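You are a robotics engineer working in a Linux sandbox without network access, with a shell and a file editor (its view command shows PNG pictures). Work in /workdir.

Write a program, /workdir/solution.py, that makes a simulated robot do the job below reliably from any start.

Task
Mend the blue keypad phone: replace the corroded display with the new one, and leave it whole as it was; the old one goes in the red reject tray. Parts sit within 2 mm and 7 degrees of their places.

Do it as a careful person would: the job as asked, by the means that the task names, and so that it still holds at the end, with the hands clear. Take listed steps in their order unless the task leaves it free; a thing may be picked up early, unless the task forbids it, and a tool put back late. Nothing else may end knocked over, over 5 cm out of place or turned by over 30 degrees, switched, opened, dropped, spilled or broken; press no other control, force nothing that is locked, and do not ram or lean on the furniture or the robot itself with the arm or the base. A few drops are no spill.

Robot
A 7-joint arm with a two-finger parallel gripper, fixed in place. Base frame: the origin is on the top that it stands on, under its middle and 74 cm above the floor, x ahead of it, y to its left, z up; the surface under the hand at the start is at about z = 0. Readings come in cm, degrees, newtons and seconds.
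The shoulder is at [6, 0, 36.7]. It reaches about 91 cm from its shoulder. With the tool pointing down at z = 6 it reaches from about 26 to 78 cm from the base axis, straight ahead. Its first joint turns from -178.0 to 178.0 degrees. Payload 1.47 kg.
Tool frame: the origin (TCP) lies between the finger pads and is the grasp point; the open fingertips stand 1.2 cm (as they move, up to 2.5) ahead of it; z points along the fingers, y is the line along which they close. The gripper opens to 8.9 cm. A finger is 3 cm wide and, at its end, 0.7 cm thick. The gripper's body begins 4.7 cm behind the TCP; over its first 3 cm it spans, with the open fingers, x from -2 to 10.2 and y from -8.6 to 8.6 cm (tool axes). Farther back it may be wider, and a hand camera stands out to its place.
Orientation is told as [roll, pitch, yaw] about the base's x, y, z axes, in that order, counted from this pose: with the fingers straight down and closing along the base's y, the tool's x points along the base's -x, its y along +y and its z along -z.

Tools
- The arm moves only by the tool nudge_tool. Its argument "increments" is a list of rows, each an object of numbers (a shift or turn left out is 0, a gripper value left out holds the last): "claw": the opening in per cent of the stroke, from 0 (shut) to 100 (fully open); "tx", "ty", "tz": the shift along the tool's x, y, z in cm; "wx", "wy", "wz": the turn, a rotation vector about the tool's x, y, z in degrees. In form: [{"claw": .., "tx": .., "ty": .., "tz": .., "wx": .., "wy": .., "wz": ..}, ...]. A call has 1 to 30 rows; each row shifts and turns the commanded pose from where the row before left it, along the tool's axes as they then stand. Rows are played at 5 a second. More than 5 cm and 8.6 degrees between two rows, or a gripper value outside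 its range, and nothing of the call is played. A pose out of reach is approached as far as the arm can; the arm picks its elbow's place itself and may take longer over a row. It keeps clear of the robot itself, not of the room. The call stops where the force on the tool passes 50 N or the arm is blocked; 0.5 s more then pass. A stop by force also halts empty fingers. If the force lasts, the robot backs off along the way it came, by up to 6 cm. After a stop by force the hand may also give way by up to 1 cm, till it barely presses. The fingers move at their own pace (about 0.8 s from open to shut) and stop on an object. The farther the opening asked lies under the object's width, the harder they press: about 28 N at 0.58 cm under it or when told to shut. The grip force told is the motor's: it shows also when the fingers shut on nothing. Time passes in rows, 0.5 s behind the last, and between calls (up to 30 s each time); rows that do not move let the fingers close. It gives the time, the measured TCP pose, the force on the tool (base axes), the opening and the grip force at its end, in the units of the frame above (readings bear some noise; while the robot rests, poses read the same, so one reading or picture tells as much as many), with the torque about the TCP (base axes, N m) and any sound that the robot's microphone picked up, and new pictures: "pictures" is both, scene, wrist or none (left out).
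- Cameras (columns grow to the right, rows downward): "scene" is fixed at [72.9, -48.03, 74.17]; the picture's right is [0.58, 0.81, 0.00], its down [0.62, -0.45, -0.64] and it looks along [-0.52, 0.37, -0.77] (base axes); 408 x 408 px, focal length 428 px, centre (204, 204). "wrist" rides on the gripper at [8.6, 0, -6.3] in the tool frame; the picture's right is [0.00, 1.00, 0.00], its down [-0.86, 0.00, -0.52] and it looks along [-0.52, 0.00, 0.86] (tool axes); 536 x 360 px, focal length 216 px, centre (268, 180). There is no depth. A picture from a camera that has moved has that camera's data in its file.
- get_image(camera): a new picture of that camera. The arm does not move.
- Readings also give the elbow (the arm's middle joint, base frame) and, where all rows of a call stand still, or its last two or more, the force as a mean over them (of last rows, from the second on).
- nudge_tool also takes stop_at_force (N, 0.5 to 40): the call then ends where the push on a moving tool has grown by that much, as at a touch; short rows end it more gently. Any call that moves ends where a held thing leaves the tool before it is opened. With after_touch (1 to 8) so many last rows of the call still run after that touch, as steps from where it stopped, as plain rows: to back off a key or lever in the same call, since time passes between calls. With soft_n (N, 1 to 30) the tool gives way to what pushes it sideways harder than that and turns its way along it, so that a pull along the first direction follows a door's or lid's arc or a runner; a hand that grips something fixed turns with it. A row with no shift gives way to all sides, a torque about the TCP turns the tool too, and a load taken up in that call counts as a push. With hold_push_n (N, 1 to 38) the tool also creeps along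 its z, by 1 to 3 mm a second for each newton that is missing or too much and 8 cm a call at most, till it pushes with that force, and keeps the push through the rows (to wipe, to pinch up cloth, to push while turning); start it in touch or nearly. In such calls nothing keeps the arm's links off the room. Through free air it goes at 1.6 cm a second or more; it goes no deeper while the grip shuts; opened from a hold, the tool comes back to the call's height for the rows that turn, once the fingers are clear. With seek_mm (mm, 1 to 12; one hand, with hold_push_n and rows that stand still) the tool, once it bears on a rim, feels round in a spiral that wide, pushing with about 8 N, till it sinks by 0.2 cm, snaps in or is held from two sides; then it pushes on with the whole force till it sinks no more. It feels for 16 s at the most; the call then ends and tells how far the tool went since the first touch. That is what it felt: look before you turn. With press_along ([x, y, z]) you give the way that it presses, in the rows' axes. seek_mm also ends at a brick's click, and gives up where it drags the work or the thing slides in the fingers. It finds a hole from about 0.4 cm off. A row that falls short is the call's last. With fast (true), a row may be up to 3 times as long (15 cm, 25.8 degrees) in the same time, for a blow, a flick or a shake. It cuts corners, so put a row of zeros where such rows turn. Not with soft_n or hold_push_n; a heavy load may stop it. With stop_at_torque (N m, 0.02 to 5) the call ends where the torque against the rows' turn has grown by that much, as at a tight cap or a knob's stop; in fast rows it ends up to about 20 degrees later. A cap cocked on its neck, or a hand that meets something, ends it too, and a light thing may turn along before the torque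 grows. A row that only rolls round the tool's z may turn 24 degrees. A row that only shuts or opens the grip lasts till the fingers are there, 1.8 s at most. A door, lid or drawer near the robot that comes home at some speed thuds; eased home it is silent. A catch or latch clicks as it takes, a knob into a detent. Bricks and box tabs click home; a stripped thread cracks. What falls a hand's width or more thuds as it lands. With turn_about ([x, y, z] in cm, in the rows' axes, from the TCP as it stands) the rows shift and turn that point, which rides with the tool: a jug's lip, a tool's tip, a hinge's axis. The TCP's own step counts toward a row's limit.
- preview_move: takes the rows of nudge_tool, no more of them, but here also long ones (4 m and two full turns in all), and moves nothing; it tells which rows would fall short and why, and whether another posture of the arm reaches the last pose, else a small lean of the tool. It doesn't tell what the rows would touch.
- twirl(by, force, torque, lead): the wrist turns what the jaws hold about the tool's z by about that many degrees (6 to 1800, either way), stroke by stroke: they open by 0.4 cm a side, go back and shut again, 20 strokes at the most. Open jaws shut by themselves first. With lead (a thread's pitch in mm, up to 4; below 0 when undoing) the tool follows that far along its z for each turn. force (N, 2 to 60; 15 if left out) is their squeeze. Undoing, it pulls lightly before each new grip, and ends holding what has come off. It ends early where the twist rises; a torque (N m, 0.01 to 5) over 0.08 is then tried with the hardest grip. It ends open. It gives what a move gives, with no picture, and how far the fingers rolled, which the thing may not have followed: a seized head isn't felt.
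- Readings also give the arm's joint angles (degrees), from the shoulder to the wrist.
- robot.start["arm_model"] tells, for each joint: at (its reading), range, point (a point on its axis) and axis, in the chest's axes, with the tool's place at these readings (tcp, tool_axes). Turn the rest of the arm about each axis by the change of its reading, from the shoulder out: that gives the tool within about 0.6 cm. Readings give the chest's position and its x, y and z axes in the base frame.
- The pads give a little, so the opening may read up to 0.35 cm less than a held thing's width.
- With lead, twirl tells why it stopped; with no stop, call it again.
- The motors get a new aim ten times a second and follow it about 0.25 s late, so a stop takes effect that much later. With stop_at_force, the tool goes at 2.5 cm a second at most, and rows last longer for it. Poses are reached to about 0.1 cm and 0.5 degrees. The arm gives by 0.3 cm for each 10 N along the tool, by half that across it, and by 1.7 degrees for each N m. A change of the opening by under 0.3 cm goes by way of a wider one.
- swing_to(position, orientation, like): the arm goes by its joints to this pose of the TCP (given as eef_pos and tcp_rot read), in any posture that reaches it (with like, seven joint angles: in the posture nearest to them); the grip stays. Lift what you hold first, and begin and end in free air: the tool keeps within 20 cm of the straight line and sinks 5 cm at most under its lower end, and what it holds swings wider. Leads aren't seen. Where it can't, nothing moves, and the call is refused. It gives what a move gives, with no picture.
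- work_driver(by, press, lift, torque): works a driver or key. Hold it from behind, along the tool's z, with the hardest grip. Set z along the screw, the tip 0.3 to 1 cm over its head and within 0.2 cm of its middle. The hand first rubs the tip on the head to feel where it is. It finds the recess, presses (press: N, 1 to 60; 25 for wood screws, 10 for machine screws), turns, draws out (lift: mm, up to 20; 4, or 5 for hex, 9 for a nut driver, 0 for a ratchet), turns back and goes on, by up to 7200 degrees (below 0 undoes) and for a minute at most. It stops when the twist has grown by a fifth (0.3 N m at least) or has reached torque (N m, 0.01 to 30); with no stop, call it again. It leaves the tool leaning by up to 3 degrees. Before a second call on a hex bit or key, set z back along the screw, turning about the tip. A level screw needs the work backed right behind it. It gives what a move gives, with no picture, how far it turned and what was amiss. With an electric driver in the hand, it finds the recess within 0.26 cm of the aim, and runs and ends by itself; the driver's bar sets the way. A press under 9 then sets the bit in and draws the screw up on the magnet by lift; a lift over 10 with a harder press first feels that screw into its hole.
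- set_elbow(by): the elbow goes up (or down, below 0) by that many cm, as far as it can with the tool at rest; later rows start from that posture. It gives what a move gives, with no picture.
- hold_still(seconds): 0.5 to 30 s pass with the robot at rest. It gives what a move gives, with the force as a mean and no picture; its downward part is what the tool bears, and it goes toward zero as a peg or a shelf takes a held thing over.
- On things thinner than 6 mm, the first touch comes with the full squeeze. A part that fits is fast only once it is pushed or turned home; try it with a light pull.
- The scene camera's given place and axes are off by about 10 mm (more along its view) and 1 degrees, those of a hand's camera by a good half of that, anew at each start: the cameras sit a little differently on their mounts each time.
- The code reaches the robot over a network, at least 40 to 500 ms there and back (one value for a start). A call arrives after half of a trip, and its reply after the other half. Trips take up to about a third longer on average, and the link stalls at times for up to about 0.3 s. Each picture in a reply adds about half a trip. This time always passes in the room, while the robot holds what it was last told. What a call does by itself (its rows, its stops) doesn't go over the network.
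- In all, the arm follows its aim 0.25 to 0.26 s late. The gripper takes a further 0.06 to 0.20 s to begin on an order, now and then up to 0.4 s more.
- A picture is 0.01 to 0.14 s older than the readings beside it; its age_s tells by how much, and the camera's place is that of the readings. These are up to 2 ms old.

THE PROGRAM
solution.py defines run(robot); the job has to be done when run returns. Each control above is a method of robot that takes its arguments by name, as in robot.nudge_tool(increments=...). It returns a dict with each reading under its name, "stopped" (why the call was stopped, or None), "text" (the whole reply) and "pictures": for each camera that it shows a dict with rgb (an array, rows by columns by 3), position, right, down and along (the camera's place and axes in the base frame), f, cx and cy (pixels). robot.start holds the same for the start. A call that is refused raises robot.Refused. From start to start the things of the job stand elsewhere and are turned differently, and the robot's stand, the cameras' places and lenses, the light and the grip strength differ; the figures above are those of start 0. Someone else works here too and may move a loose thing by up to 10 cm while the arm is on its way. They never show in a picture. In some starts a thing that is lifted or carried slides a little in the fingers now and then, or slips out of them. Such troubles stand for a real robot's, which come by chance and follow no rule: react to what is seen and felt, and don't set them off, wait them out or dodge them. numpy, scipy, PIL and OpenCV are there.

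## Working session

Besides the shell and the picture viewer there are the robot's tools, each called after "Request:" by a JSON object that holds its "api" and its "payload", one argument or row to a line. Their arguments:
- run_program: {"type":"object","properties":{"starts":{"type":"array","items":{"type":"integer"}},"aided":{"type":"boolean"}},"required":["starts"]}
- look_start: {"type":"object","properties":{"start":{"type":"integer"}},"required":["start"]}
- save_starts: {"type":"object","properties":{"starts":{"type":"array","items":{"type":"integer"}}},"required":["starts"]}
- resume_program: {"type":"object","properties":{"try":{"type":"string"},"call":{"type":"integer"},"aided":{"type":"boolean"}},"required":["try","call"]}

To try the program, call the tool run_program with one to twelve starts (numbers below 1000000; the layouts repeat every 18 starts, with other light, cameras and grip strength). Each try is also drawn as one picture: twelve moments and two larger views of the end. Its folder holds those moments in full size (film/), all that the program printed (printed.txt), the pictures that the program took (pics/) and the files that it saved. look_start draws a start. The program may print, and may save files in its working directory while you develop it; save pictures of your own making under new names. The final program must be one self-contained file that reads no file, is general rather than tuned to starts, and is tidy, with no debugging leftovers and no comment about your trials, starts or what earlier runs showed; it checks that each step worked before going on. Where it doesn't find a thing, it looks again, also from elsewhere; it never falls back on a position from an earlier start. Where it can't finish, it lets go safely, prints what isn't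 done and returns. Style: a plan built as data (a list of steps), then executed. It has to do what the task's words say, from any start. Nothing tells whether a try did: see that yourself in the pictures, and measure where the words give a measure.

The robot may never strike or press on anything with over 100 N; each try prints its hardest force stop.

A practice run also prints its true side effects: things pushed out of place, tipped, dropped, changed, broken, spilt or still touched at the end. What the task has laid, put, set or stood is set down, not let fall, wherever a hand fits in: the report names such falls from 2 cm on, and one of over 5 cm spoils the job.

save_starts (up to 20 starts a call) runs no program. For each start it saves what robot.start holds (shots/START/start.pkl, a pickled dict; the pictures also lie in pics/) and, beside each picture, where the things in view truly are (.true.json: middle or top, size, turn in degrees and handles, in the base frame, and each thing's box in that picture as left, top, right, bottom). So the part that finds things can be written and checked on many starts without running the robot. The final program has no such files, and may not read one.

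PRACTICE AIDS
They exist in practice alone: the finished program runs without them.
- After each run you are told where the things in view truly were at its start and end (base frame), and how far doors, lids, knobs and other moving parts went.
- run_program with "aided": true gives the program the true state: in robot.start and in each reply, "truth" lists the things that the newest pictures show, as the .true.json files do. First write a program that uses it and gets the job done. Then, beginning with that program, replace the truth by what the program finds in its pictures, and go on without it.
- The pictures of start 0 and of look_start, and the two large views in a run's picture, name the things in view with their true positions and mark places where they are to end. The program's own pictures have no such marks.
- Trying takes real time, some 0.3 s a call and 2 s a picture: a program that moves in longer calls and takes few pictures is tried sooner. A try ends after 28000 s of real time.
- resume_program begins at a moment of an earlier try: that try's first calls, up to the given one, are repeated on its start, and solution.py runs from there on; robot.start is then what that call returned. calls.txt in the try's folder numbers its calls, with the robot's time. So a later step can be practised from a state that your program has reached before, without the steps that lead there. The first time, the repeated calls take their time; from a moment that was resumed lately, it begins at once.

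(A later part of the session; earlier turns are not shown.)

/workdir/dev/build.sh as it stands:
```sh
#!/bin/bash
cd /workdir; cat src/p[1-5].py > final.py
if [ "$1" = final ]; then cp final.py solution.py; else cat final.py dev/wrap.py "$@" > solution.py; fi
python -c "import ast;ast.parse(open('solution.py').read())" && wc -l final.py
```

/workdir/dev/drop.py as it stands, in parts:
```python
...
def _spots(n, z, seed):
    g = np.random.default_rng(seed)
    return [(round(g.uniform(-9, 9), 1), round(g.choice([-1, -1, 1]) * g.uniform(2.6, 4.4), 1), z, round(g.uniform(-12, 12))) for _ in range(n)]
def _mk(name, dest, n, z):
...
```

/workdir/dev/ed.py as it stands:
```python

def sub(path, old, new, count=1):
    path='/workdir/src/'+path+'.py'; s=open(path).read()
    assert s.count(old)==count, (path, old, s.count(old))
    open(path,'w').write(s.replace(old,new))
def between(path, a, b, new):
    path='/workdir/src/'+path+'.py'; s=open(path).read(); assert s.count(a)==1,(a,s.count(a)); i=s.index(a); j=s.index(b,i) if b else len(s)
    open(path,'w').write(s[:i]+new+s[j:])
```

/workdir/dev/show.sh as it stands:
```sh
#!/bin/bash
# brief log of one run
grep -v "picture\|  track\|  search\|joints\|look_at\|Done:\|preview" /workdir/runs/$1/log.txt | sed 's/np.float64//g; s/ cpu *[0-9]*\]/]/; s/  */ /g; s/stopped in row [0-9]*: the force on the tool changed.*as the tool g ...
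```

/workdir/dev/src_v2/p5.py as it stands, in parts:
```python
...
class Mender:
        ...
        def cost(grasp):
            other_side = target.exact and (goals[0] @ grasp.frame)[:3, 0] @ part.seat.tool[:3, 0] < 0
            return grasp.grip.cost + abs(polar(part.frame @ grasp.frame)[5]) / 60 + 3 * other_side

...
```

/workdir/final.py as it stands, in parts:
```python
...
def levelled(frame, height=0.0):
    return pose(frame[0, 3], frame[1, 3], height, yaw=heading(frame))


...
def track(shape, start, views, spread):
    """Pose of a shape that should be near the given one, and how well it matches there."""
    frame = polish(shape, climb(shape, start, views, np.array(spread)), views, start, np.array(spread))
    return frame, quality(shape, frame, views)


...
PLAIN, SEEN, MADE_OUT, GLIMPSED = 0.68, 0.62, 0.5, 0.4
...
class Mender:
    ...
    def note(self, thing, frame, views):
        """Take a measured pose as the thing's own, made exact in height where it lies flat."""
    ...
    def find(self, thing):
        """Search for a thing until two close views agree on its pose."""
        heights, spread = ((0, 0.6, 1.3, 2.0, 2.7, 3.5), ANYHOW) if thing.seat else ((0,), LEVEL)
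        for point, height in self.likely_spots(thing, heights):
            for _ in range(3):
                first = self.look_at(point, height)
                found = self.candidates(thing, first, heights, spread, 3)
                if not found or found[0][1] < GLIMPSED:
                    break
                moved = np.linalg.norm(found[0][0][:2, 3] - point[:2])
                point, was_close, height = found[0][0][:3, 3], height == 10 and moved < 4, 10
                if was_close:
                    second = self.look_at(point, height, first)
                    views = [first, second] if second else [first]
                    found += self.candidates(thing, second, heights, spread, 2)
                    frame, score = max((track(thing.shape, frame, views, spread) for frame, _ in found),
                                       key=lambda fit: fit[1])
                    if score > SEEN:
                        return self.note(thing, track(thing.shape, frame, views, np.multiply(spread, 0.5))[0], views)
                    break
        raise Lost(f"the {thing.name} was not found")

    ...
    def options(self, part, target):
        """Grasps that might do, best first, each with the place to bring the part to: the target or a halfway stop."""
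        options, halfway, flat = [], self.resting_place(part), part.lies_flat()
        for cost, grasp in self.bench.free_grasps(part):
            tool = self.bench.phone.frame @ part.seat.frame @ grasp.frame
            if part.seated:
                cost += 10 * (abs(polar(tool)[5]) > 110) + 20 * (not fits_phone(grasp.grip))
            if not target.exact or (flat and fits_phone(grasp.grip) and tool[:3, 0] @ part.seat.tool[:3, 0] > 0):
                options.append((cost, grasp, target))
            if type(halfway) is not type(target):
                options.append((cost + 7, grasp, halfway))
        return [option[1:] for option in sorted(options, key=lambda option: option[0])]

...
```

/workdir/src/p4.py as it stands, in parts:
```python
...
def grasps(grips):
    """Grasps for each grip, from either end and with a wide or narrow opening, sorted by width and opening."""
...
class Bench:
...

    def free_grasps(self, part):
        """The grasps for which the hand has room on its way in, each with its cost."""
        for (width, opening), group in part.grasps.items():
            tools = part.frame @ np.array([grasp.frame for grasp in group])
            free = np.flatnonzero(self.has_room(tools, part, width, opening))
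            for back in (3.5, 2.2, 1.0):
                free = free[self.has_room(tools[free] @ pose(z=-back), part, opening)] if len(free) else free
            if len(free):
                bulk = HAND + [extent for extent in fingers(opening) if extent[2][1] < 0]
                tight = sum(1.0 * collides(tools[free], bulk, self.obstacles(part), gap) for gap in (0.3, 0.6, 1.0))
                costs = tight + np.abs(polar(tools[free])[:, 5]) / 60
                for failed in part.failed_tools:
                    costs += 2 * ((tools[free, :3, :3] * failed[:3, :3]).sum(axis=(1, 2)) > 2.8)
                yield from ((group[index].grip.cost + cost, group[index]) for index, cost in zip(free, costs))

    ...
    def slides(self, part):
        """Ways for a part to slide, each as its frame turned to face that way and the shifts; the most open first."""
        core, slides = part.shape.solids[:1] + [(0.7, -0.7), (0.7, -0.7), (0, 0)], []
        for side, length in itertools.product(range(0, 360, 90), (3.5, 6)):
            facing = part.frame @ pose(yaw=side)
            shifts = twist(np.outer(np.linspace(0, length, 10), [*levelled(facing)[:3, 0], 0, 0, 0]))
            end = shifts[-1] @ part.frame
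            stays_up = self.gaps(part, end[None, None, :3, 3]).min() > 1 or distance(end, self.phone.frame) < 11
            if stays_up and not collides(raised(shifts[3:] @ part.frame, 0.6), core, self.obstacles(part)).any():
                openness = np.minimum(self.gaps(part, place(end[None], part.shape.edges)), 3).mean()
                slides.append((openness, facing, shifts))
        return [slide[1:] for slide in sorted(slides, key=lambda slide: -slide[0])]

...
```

```bash
cd /workdir && for s in 0 11 16; do echo == $s; dev/show.sh 049_start$s 200 | grep -v "swing\|ELBOW\|reach_in\|opening" | awk '/DROPPED/{f=1} /RECOVERED/{f=0;print} f' | grep "noted\|shove\|DROP\|RECOV\|EVENT\|choose.*((" | cut -c1-190; done
```

```text
== 0
[ 90 c 56] PRINT DROPPED cover (-1.3, (-3.0), 4.0, 1)
[ 97 c 62] noted battery cover (-1.15 -4.93 1.66 yaw -6.1 tilt 38.0) TRUE (-1.10 -5.14 -0.10 yaw -6.3 tilt 38)
[ 104 c 64] shove (-1.15 -4.93 1.66 yaw -6.1 tilt 38.0) [('(-1.15 -4.93 1.66 yaw -96.3 tilt 38.0)', (6.0)), ('(-1.15 -4.93 1.66 yaw -96.3 tilt 38.0)', (3.5000000000000004)), ('(-1.15 -4.93 1
[ 119 c 69] shove ended at (-3.19 -4.75 8.48 yaw -6.1 tilt 0.3)
[ 131 c 79] noted battery cover (4.36 -6.18 0.50 yaw -1.8 tilt 8.9) TRUE (4.39 -6.17 0.00 yaw -2.3 tilt 9)
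[ 137 c 80] choose battery cover OnTable ((5.6, 0.4, 4, 0.0, False, 0, 0, False, 5.0), 6.6, 'psi 22', 'OnTable')
[ 139 c 83] noted battery cover (4.43 -6.22 0.55 yaw -1.8 tilt 9.4) TRUE (4.39 -6.17 0.00 yaw -2.3 tilt 9)
[ 158 c 93] noted battery cover (15.26 -11.95 0.00 yaw 0.5 tilt 0.0) TRUE (14.96 -11.83 0.00 yaw -0.3 tilt 0)
[ 158 c 93] PRINT RECOVERED
[ 178 c106] PRINT DROPPED cover (-6.8, (4.1), 4.0, -1)
[ 185 c112] noted battery cover (-6.94 3.30 1.37 yaw 15.3 tilt 30.8) TRUE (-7.05 3.70 -0.10 yaw 14.7 tilt 38)
[ 191 c114] shove (-6.94 3.30 1.37 yaw 15.3 tilt 30.8) [('(-6.94 3.30 1.37 yaw 106.0 tilt 30.8)', (3.5000000000000004))]
[ 209 c122] shove ended at (-9.30 2.42 9.61 yaw -163.9 tilt 0.3)
[ 224 c132] noted battery cover (-6.15 5.67 0.93 yaw -4.4 tilt 20.0) TRUE (-6.14 5.89 0.00 yaw -4.3 tilt 20)
[ 230 c134] shove (-6.15 5.67 0.93 yaw -4.4 tilt 20.0) [('(-6.15 5.67 0.93 yaw 175.6 tilt 20.0)', (6.000000000000003)), ('(-6.15 5.67 0.93 yaw 175.6 tilt 20.0)', (3.5000000000000013)), ('(-6
[ 249 c142] shove ended at (-3.93 5.52 8.42 yaw -94.3 tilt 0.0)
[ 268 c156] noted battery cover (-11.07 5.48 0.89 yaw 0.7 tilt 12.6) TRUE (-11.04 5.62 -0.10 yaw 0.7 tilt 12)
[ 278 c160] shove (-11.07 5.48 0.89 yaw 0.7 tilt 12.6) [('(-11.07 5.48 0.89 yaw -179.3 tilt 12.6)', (5.999999999999999)), ('(-11.07 5.48 0.89 yaw -179.3 tilt 12.6)', (3.4999999999999996)), (
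[ 294 c166] shove ended at (-9.66 5.48 8.51 yaw -89.1 tilt 0.2)
[ 324 c185] noted battery cover (-15.15 5.57 0.00 yaw 1.1 tilt 0.0) TRUE (-15.14 5.65 0.00 yaw 0.7 tilt 0)
[ 330 c187] shove (-15.15 5.57 0.00 yaw 1.1 tilt 0.0) [('(-15.15 5.57 0.00 yaw -178.9 tilt 0.0)', (3.500000000000001)), ('(-15.15 5.57 0.00 yaw -88.9 tilt 0.0)', (3.4999999999999996))]
[ 359 c204] noted battery cover (-18.17 5.40 0.00 yaw 2.6 tilt 0.0) TRUE (-18.34 5.46 0.00 yaw 2.7 tilt 0)
[ 368 c209] shove (-18.17 5.40 0.00 yaw 2.6 tilt 0.0) [('(-18.17 5.40 0.00 yaw 2.6 tilt 0.0)', (3.5))]
[ 368 c209] shove ended at (-0.60 -2.35 32.06 yaw -24.5 tilt 0.0)
[ 381 c218] noted battery cover (-18.20 5.39 0.00 yaw 2.6 tilt 0.0) TRUE (-18.34 5.46 0.00 yaw 2.7 tilt 0)
[ 390 c222] shove (-18.20 5.39 0.00 yaw 2.6 tilt 0.0) [('(-18.20 5.39 0.00 yaw 2.6 tilt 0.0)', (3.4999999999999996))]
[ 390 c222] shove ended at (-0.64 -2.51 31.95 yaw -24.1 tilt 0.2)
== 11
[ 75 c 46] PRINT DROPPED cover (-8.8, (3.2), 4.0, 10)
[ 83 c 53] noted battery cover (-9.02 2.85 2.64 yaw 15.2 tilt 11.4) TRUE (-9.04 2.83 1.80 yaw 15.0 tilt 12)
[ 89 c 54] choose battery cover OnTable ((5.6, 0.4, 0, 0.0, False, 0, 0, False, 1.0), 6.6, 'psi -1', 'OnTable')
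[ 93 c 58] noted battery cover (-8.99 2.86 2.68 yaw 15.1 tilt 11.9) TRUE (-9.04 2.83 1.80 yaw 15.0 tilt 12)
[ 115 c 70] noted battery cover (16.66 -10.45 0.00 yaw -0.3 tilt 0.0) TRUE (16.46 -10.46 0.00 yaw 0.0 tilt 0)
[ 115 c 70] PRINT RECOVERED
[ 135 c 84] PRINT DROPPED cover (-7.1, (3.8), 4.0, 8)
[ 143 c 90] noted battery cover (-6.91 5.91 1.30 yaw 12.8 tilt 12.0) TRUE (-6.84 5.93 -0.10 yaw 13.0 tilt 13)
[ 149 c 91] choose battery cover OnTable ((5.6, 0.1, -2.5, 0.0, False, 0, 0, False, 2.5), 6.6, 'psi -7', 'OnTable')
[ 152 c 95] noted battery cover (-6.86 5.93 1.30 yaw 12.9 tilt 11.9) TRUE (-6.84 5.93 -0.10 yaw 13.0 tilt 13)
[ 175 c107] noted battery cover (16.41 -10.51 0.00 yaw -0.4 tilt 0.0) TRUE (16.36 -10.56 0.00 yaw 0.0 tilt 0)
[ 175 c107] PRINT RECOVERED
[ 194 c120] PRINT DROPPED cover (3.4, (4.0), 4.0, -5)
[ 203 c127] noted battery cover (2.77 4.04 1.51 yaw -2.4 tilt 34.2) TRUE (2.66 4.33 -0.10 yaw -2.0 tilt 42)
[ 213 c133] shove (2.77 4.04 1.51 yaw -2.4 tilt 34.2) [('(2.77 4.04 1.51 yaw 89.3 tilt 34.2)', (3.4999999999999996)), ('(2.77 4.04 1.51 yaw 89.3 tilt 34.2)', (5.999999999999999))]
[ 228 c139] shove ended at (7.67 3.02 9.63 yaw 89.4 tilt 0.1)
[ 238 c147] noted battery cover (2.63 5.88 0.61 yaw 4.5 tilt 11.1) TRUE (2.66 5.93 0.00 yaw 5.0 tilt 11)
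[ 245 c149] shove (2.63 5.88 0.61 yaw 4.5 tilt 11.1) [('(2.63 5.88 0.61 yaw 4.5 tilt 11.1)', (5.999999999999999)), ('(2.63 5.88 0.61 yaw 4.5 tilt 11.1)', (3.5))]
[ 261 c155] shove ended at (0.79 4.61 8.70 yaw 4.4 tilt 0.1)
[ 274 c166] noted battery cover (8.27 6.95 0.48 yaw 5.4 tilt 6.3) TRUE (8.25 6.93 0.00 yaw 5.0 tilt 7)
[ 280 c168] shove (8.27 6.95 0.48 yaw 5.4 tilt 6.3) [('(8.27 6.95 0.48 yaw 5.4 tilt 6.3)', (3.5000000000000004)), ('(8.27 6.95 0.48 yaw 5.4 tilt 6.3)', (6.000000000000001)), ('(8.27 6.95 0.4
[ 293 c173] shove ended at (3.71 6.49 7.55 yaw 5.3 tilt 0.1)
[ 301 c180] noted battery cover (11.30 7.31 0.44 yaw 4.4 tilt 6.3) TRUE (11.25 7.23 0.00 yaw 4.0 tilt 7)
[ 307 c182] shove (11.30 7.31 0.44 yaw 4.4 tilt 6.3) [('(11.30 7.31 0.44 yaw 4.4 tilt 6.3)', (3.500000000000001)), ('(11.30 7.31 0.44 yaw 4.4 tilt 6.3)', (6.000000000000001)), ('(11.30 7.31 
[ 324 c190] shove ended at (7.36 7.04 8.06 yaw -85.7 tilt 0.4)
[ 335 c198] noted battery cover (14.22 7.47 0.44 yaw 3.7 tilt 6.8) TRUE (14.15 7.44 0.00 yaw 4.0 tilt 8)
[ 343 c201] shove (14.22 7.47 0.44 yaw 3.7 tilt 6.8) [('(14.22 7.47 0.44 yaw -176.3 tilt 6.8)', (3.5)), ('(14.22 7.47 0.44 yaw 3.7 tilt 6.8)', (3.5)), ('(14.22 7.47 0.44 yaw -176.3 tilt 6.8)
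[ 359 c208] shove ended at (18.20 8.79 7.61 yaw -86.4 tilt 0.1)
[ 370 c216] noted battery cover (11.39 7.82 0.00 yaw 1.4 tilt 0.0) TRUE (11.35 7.73 0.00 yaw 1.0 tilt 0)
[ 376 c218] shove (11.39 7.82 0.00 yaw 1.4 tilt 0.0) [('(11.39 7.82 0.00 yaw 1.4 tilt 0.0)', (3.5000000000000004)), ('(11.39 7.82 0.00 yaw -178.6 tilt 0.0)', (3.4999999999999996)), ('(11.39 
[ 392 c225] shove ended at (7.47 7.72 7.56 yaw -89.0 tilt 0.1)
== 16
[ 77 c 47] PRINT DROPPED cover (6.9, (-4.2), 4.0, -11)
[ 86 c 54] noted battery cover (6.78 -4.50 1.68 yaw 3.4 tilt 38.4) TRUE (6.84 -4.70 -0.10 yaw 2.8 tilt 38)
[ 93 c 56] shove (6.78 -4.50 1.68 yaw 3.4 tilt 38.4) [('(6.78 -4.50 1.68 yaw -86.6 tilt 38.4)', (6.0)), ('(6.78 -4.50 1.68 yaw -86.6 tilt 38.4)', (3.5)), ('(6.78 -4.50 1.68 yaw 3.4 tilt 38.4
[ 107 c 61] shove ended at (9.43 -6.97 10.24 yaw 3.4 tilt 0.2)
[ 117 c 69] noted battery cover (6.47 -5.44 0.89 yaw -1.7 tilt 20.5) TRUE (6.53 -5.50 0.00 yaw -2.2 tilt 20)
[ 123 c 70] choose battery cover OnTable ((5.6, 0.4, 1.2, 0.0, False, 0, 0, False, 2.2), 6.6, 'psi -7', 'OnTable')
[ 127 c 74] noted battery cover (6.65 -5.46 0.96 yaw -1.6 tilt 20.7) TRUE (6.53 -5.50 0.00 yaw -2.2 tilt 20)
[ 146 c 84] noted battery cover (18.06 -13.48 0.00 yaw 0.2 tilt 0.0) TRUE (17.90 -13.44 0.00 yaw -0.2 tilt 0)
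[ 146 c 84] PRINT RECOVERED
[ 164 c 97] PRINT DROPPED cover (-1.2, (-2.7), 4.0, -10)
[ 171 c103] noted battery cover (-1.59 -5.46 1.78 yaw -19.4 tilt 34.6) TRUE (-1.57 -5.67 -0.10 yaw -19.2 tilt 35)
[ 177 c104] choose battery cover OnTable ((5.6, 0.4, 0, 0.0, False, 0, 0, False, 2.0), 6.1, 'psi -22', 'OnTable')
[ 180 c107] noted battery cover (-1.53 -5.52 1.75 yaw -19.2 tilt 34.4) TRUE (-1.57 -5.67 -0.10 yaw -19.2 tilt 35)
[ 201 c118] noted battery cover (-2.99 -12.09 0.00 yaw 0.1 tilt 0.0) TRUE (-3.09 -12.06 0.00 yaw -0.2 tilt 0)
[ 201 c118] PRINT RECOVERED
[ 223 c133] PRINT DROPPED cover (-1.3, (-3.6), 4.0, 1)
[ 229 c139] noted battery cover (-1.39 -5.59 0.90 yaw -1.7 tilt 20.4) TRUE (-1.37 -5.67 0.00 yaw -2.2 tilt 20)
[ 235 c141] shove (-1.39 -5.59 0.90 yaw -1.7 tilt 20.4) [('(-1.39 -5.59 0.90 yaw -91.7 tilt 20.4)', (6.000000000000001)), ('(-1.39 -5.59 0.90 yaw -91.7 tilt 20.4)', (3.5000000000000004)), ('
[ 253 c148] shove ended at (0.09 -5.63 8.29 yaw -91.8 tilt 0.2)
[ 269 c161] noted battery cover (-7.34 -5.63 0.82 yaw -1.0 tilt 18.9) TRUE (-7.27 -5.74 0.00 yaw -1.2 tilt 20)
[ 274 c162] choose battery cover OnTable ((5.6, 0.4, -1.2, 0.0, False, 0, 0, False, 2.2), 6.6, 'psi -10', 'OnTable')
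[ 279 c166] noted battery cover (-7.32 -5.63 0.91 yaw -0.7 tilt 19.5) TRUE (-7.27 -5.74 0.00 yaw -1.2 tilt 20)
[ 298 c176] noted battery cover (-5.87 -10.56 0.00 yaw 0.8 tilt 0.0) TRUE (-5.89 -10.55 0.00 yaw 0.8 tilt 0)
[ 298 c176] PRINT RECOVERED
[ 324 c195] PRINT DROPPED cover (-5.4, (3.8), 4.0, 5)
[ 332 c201] noted battery cover (-5.62 4.49 1.48 yaw 7.5 tilt 31.3) TRUE (-5.62 4.85 -0.10 yaw 7.8 tilt 38)
[ 338 c203] shove (-5.62 4.49 1.48 yaw 7.5 tilt 31.3) [('(-5.62 4.49 1.48 yaw 98.5 tilt 31.3)', (3.5000000000000004))]
[ 352 c210] shove ended at (-7.97 3.32 10.11 yaw 98.4 tilt 0.2)
[ 363 c218] noted battery cover (-5.83 5.32 0.94 yaw 0.1 tilt 21.1) TRUE (-5.72 5.45 0.00 yaw -0.2 tilt 20)
[ 369 c220] shove (-5.83 5.32 0.94 yaw 0.1 tilt 21.1) [('(-5.83 5.32 0.94 yaw 90.1 tilt 21.1)', (3.5000000000000004)), ('(-5.83 5.32 0.94 yaw 0.1 tilt 21.1)', (6.0)), ('(-5.83 5.32 0.94 yaw 
[ 386 c228] shove ended at (-8.33 3.36 8.67 yaw -179.6 tilt 0.1)
[ 400 c238] noted battery cover (-5.41 6.68 0.53 yaw -4.8 tilt 8.4) TRUE (-5.32 6.75 0.00 yaw -5.2 tilt 8)
[ 405 c240] shove (-5.41 6.68 0.53 yaw -4.8 tilt 8.4) [('(-5.41 6.68 0.53 yaw -4.8 tilt 8.4)', (3.5)), ('(-5.41 6.68 0.53 yaw -4.8 tilt 8.4)', (6.0))]
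[ 405 c240] shove ended at (-3.66 7.92 32.12 yaw 35.4 tilt 0.1)
[ 415 c248] noted battery cover (-5.41 6.67 0.48 yaw -5.0 tilt 8.6) TRUE (-5.32 6.75 0.00 yaw -5.2 tilt 8)
[ 421 c251] shove (-5.41 6.67 0.48 yaw -5.0 tilt 8.6) [('(-5.41 6.67 0.48 yaw -5.0 tilt 8.6)', (3.5000000000000004)), ('(-5.41 6.67 0.48 yaw -5.0 tilt 8.6)', (6.0))]
[ 421 c251] shove ended at (-3.58 7.90 31.92 yaw 34.9 tilt 0.4)
[ 431 c259] noted battery cover (-5.40 6.67 0.50 yaw -5.0 tilt 8.5) TRUE (-5.32 6.75 0.00 yaw -5.2 tilt 8)
[ 437 c262] shove (-5.40 6.67 0.50 yaw -5.0 tilt 8.5) [('(-5.40 6.67 0.50 yaw -5.0 tilt 8.5)', (3.5)), ('(-5.40 6.67 0.50 yaw -5.0 tilt 8.5)', (5.999999999999999))]
[ 437 c262] shove ended at (-3.60 7.90 31.97 yaw 35.1 tilt 0.3)
[ 447 c270] noted battery cover (-5.40 6.69 0.50 yaw -5.0 tilt 9.9) TRUE (-5.32 6.75 0.00 yaw -5.2 tilt 8)
[ 453 c273] shove (-5.40 6.69 0.50 yaw -5.0 tilt 9.9) [('(-5.40 6.69 0.50 yaw -5.0 tilt 9.9)', (3.5000000000000004)), ('(-5.40 6.69 0.50 yaw -5.0 tilt 9.9)', (5.999999999999999))]
[ 453 c273] shove ended at (-3.58 7.99 31.92 yaw 35.5 tilt 0.2)
```

```bash
cd /workdir/dev && cat > /tmp/e.py <<'EOF'
from ed import *
sub('p4', '''    def free_grasps(self, part):
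        """The grasps for which the hand has room on its way in, each with its cost."""
        for (width, opening), group in part.grasps.items():
            tools = part.frame @ np.array([grasp.frame for grasp in group])
''', '''    def free_grasps(self, part, frame):
        """The grasps for which the hand has room on its way in to a part in this pose, each with its cost."""
        for (width, opening), group in part.grasps.items():
            tools = frame @ np.array([grasp.frame for grasp in group])
''')
sub('p5', 'self.bench.free_grasps(part)', 'self.bench.free_grasps(part, part.frame)')
sub('p4', '''                slides.append((openness, facing, shifts))
''', '''                slides.append((openness + 3 * any(self.free_grasps(part, levelled(end))), facing, shifts))
''')
sub('p4', '''each as its frame turned to face that way and the shifts; the most open first."""''', '''best first, each as its frame turned to face that way and the shifts."""''')
sub('p5', '''                    if score > SEEN:
                        return self.note(thing, track(thing.shape, frame, views, np.multiply(spread, 0.5))[0], views)
                    break
''', '''                    if score <= SEEN:
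                        break
                    for share in (1, 1, 0.5):
                        frame = track(thing.shape, frame, views, np.multiply(spread, share))[0]
                    return self.note(thing, frame, views)
''')
EOF
PYTHONPATH=. python /tmp/e.py; awk 'length>120' ../src/*.py
sed -i 's/g.choice(\[-1, -1, 1\]) \* g.uniform(2.6, 4.4)/-g.uniform(2.2, 5)/; s/^PLAN\[4:\] = .*/PLAN[4:] = [PLAN[4], _mk("housing", OnTable, 3, 3.0), _mk("board", OnBattery, 5, 2.6)]/; s/Step(.y., 6/Step("y", 10/' drop.py; cd ..; dev/build.sh dev/drop.py
```

```text
1640 final.py
```

Request:
{"api": "run_program", "payload": {
  "starts": [0,11,16,4],
  "aided": true
}}

```text
start 0: the program ran to its end; ended at 1244 s after 885 calls; force stops 0; side effects: none; picture: runs/050_start0/film.png
truly, at the start (base frame, cm): new display middle [54.2, -9.5, 1.6], turned 17.0 degrees; phone fascia middle [35.0, -10.0, 2.2], turned 0.0 degrees; grey inner housing middle [35.0, -10.0, 2.7], turned 0.0 degrees; blue battery cover middle [35.0, -10.0, 3.7], turned 0.0 degrees; tray top [16.5, -15.5, 0.4], turned -7.0 degrees; red reject tray middle [16.5, -15.5, 1.0], turned -7.0 degrees; small parts board middle [54.2, -9.5, 0.7], turned 17.0 degrees; leaflet middle [36.0, 11.2, 13.3], turned 0.0 degrees
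truly, at the end (base frame, cm): keypad middle [37.6, -10.0, 2.2], turned 0.0 degrees; new display middle [54.2, -9.5, 1.6], turned 17.0 degrees; red circuit board middle [33.3, -18.4, 0.2], turned -7.0 degrees; round speaker middle [32.4, -22.5, 0.3], turned 14.0 degrees; purple keypad-phone battery middle [-3.3, -24.1, 1.7], turned -69.0 degrees; phone fascia middle [35.0, -10.0, 2.2], turned 0.0 degrees; grey inner housing middle [-4.0, -22.5, 0.9], turned -69.0 degrees; blue battery cover middle [46.8, -19.2, 0.4], turned 7.0 degrees; corroded display middle [32.0, -10.0, 2.2], turned 0.0 degrees; tray top [16.4, -15.5, 0.4], turned -7.0 degrees; red reject tray middle [16.4, -15.5, 1.0], turned -7.0 degrees; small parts board middle [54.2, -9.5, 0.7], turned 17.0 degrees; leaflet middle [36.0, 11.2, 13.3], turned 0.0 degrees
Done: find the phone.
Done: measure the phone and the room around it.
Done: find the new display.
Done: find the reject tray.
Trying again: the part slipped out of the fingers.
Done: take off the battery cover.
DROPPED housing (7.7, -4.7, 3.0, -9)
RECOVERED
DROPPED housing (-6.8, -4.8, 3.0, 0)
RECOVERED
DROPPED housing (-4.8, -2.4, 3.0, -5)
RECOVERED
Done: drops housing.
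DROPPED board (-1.3, -4.5, 2.6, -6)
RECOVERED
DROPPED board (0.7, -2.5, 2.6, 7)
Trying again: there is no way to take hold of the circuit board.
Trying again: the part slipped out of the fingers.
RECOVERED
DROPPED board (-0.6, -4.3, 2.6, -2)
Trying again: there is no way to take hold of the circuit board.
Trying again: the fingers did not close on the circuit board.
Trying again: the part slipped out of the fingers.
RECOVERED
DROPPED board (-5.9, -3.6, 2.6, 2)
Trying again: there is no way to take hold of the circuit board.
Trying again: there is no way to take hold of the circuit board.
Trying again: the part slipped out of the fingers.
Trying again: the part slipped out of the fingers.
Trying again: the part slipped out of the fingers.
Trying again: the part slipped out of the fingers.
RECOVERED
DROPPED board (1.3, -4.2, 2.6, 8)
Trying again: the fingers did not close on the circuit board.
Trying again: there is no way to take hold of the circuit board.
Trying again: the fingers did not get down beside the circuit board.
Trying again: the fingers did not get down beside the circuit board.
Trying again: there is no way to take hold of the circuit board.
Trying again: the fingers did not get down beside the circuit board.
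Trying again: the fingers did not get down beside the circuit board.
Trying again: the fingers did not get down beside the circuit board.
Trying again: the fingers did not get down beside the circuit board.
FAILED there is no way to take hold of the circuit board
Stopped: there is no way to take hold of the circuit board.
Not done: drops board.

start 11: the program ran to its end; ended at 773 s after 562 calls; force stops 0; side effects: none; picture: runs/050_start11/film.png
truly, at the start (base frame, cm): new display middle [12.7, -55.8, 1.6], turned -54.0 degrees; phone fascia middle [10.0, -35.0, 2.2], turned -90.0 degrees; grey inner housing middle [10.0, -35.0, 2.7], turned -90.0 degrees; blue battery cover middle [10.0, -35.0, 3.7], turned -90.0 degrees; tray top [12.3, -18.6, 0.4], turned -115.0 degrees; red reject tray middle [12.3, -18.6, 1.0], turned -115.0 degrees; small parts board middle [12.7, -55.8, 0.7], turned -54.0 degrees; leaflet middle [32.2, -36.1, 13.3], turned -90.0 degrees
truly, at the end (base frame, cm): keypad middle [10.0, -37.6, 2.2], turned -90.0 degrees; new display middle [12.8, -55.8, 1.6], turned -54.0 degrees; red circuit board middle [2.7, -32.4, 0.2], turned -90.0 degrees; round speaker middle [2.7, -28.5, 0.4], turned -91.0 degrees; purple keypad-phone battery middle [-2.2, -36.8, 1.7], turned -90.0 degrees; phone fascia middle [10.0, -35.0, 2.2], turned -90.0 degrees; grey inner housing middle [-2.2, -35.0, 0.9], turned -90.0 degrees; blue battery cover middle [-1.5, -51.5, 0.4], turned -84.0 degrees; corroded display middle [10.0, -32.0, 2.2], turned -90.0 degrees; tray top [12.3, -18.6, 0.4], turned -115.0 degrees; small parts board middle [12.8, -55.8, 0.7], turned -54.0 degrees; red reject tray middle [12.3, -18.6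, 1.0], turned -115.0 degrees; leaflet middle [32.2, -36.1, 13.3], turned -90.0 degrees
Done: find the phone.
Done: measure the phone and the room around it.
Done: find the new display.
Done: find the reject tray.
Done: take off the battery cover.
Trying again: the part slipped out of the fingers.
DROPPED housing (6.0, -4.6, 3.0, -7)
RECOVERED
DROPPED housing (-4.9, -3.6, 3.0, 6)
RECOVERED
DROPPED housing (3.7, -4.9, 3.0, -10)
RECOVERED
Done: drops housing.
DROPPED board (-8.8, -4.2, 2.6, -4)
RECOVERED
DROPPED board (7.8, -2.5, 2.6, 4)
Trying again: there is no way to take hold of the circuit board.
Trying again: there is no way to take hold of the circuit board.
Trying again: there is no way to take hold of the circuit board.
RECOVERED
DROPPED board (5.7, -4.1, 2.6, 12)
Trying again: there is no way to take hold of the circuit board.
Trying again: there is no way to take hold of the circuit board.
Trying again: there is no way to take hold of the circuit board.
Trying again: there is no way to take hold of the circuit board.
Trying again: there is no way to take hold of the circuit board.
Trying again: there is no way to take hold of the circuit board.
Trying again: there is no way to take hold of the circuit board.
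Trying again: there is no way to take hold of the circuit board.
Trying again: there is no way to take hold of the circuit board.
FAILED there is no way to take hold of the circuit board
Stopped: there is no way to take hold of the circuit board.
Not done: drops board.

start 16: the program ran to its end; ended at 622 s after 432 calls; force stops 0; side effects: none; picture: runs/050_start16/film.png
truly, at the start (base frame, cm): new display middle [56.5, 7.8, 1.6], turned -32.0 degrees; phone fascia middle [35.0, 10.0, 2.2], turned 0.0 degrees; grey inner housing middle [35.0, 10.0, 2.7], turned 0.0 degrees; blue battery cover middle [35.0, 10.0, 3.7], turned 0.0 degrees; tray top [16.5, 14.2, 0.4], turned 15.0 degrees; leaflet middle [35.0, 32.4, 13.3], turned 0.0 degrees; small parts board middle [56.5, 7.8, 0.7], turned -32.0 degrees; red reject tray middle [16.5, 14.2, 1.0], turned 15.0 degrees
truly, at the end (base frame, cm): keypad middle [37.6, 10.0, 2.2], turned 0.0 degrees; new display middle [56.5, 7.9, 1.6], turned -32.0 degrees; red circuit board middle [47.5, 2.8, 0.2], turned 2.0 degrees; round speaker middle [43.6, 2.7, 0.4], turned 2.0 degrees; purple keypad-phone battery middle [36.0, -2.2, 1.7], turned 2.0 degrees; phone fascia middle [35.0, 10.0, 2.2], turned 0.0 degrees; grey inner housing middle [34.1, -2.2, 0.9], turned 2.0 degrees; blue battery cover middle [51.4, -2.2, 0.4], turned 0.0 degrees; corroded display middle [32.0, 10.0, 2.2], turned 0.0 degrees; small parts board middle [56.5, 7.9, 0.7], turned -32.0 degrees; red reject tray middle [16.5, 14.2, 1.0], turned 15.0 degrees; leaflet middle [35.0, 32.4, 13.3], turned 0.0 degrees
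Done: find the phone.
Done: measure the phone and the room around it.
Done: find the new display.
Done: find the reject tray.
Done: take off the battery cover.
DROPPED housing (-5.7, -4.2, 3.0, -6)
RECOVERED
DROPPED housing (-7.1, -4.3, 3.0, -2)
RECOVERED
DROPPED housing (7.7, -4.8, 3.0, -3)
RECOVERED
Done: drops housing.
DROPPED board (6.9, -2.8, 2.6, 10)
Trying again: there is no way to take hold of the circuit board.
Trying again: there is no way to take hold of the circuit board.
Trying again: there is no way to take hold of the circuit board.
Trying again: there is no way to take hold of the circuit board.
Trying again: there is no way to take hold of the circuit board.
Trying again: there is no way to take hold of the circuit board.
Trying again: there is no way to take hold of the circuit board.
Trying again: there is no way to take hold of the circuit board.
Trying again: there is no way to take hold of the circuit board.
FAILED there is no way to take hold of the circuit board
Stopped: there is no way to take hold of the circuit board.
Not done: drops board.

start 4: the program ran to its end; ended at 915 s after 622 calls; force stops 0; side effects: none; picture: runs/050_start4/film.png
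truly, at the start (base frame, cm): new display middle [7.0, -16.1, 1.6], turned 178.0 degrees; phone fascia middle [25.0, -10.0, 2.2], turned 180.0 degrees; grey inner housing middle [25.0, -10.0, 2.7], turned 180.0 degrees; blue battery cover middle [25.0, -10.0, 3.7], turned 180.0 degrees; tray top [49.4, -13.5, 0.4], turned 162.0 degrees
truly, at the end (base frame, cm): new display middle [7.0, -16.1, 1.6], turned 178.0 degrees; red circuit board middle [24.9, -10.0, 2.7], turned 180.0 degrees; round speaker middle [28.8, -10.0, 2.9], turned -180.0 degrees; purple keypad-phone battery middle [23.8, 1.5, 0.3], turned 174.0 degrees; phone fascia middle [25.0, -10.0, 2.2], turned 180.0 degrees; grey inner housing middle [24.9, -4.2, 1.8], turned 175.0 degrees; blue battery cover middle [48.9, -1.0, 0.4], turned 180.0 degrees; tray top [49.4, -13.5, 0.4], turned 162.0 degrees; small parts board middle [7.0, -16.1, 0.7], turned 178.0 degrees; leaflet middle [25.7, -32.0, 13.3], turned 178.0 degrees
Done: find the phone.
Done: measure the phone and the room around it.
Done: find the new display.
Done: find the reject tray.
Done: take off the battery cover.
DROPPED housing (-2.0, -4.3, 3.0, 2)
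RECOVERED
DROPPED housing (0.6, -4.5, 3.0, -9)
Trying again: there is no way to take hold of the inner housing.
Trying again: the inner housing was not found.
Trying again: the inner housing was not found.
FAILED the inner housing was not found
Stopped: the inner housing was not found.
Not done: drops housing; drops board.
```

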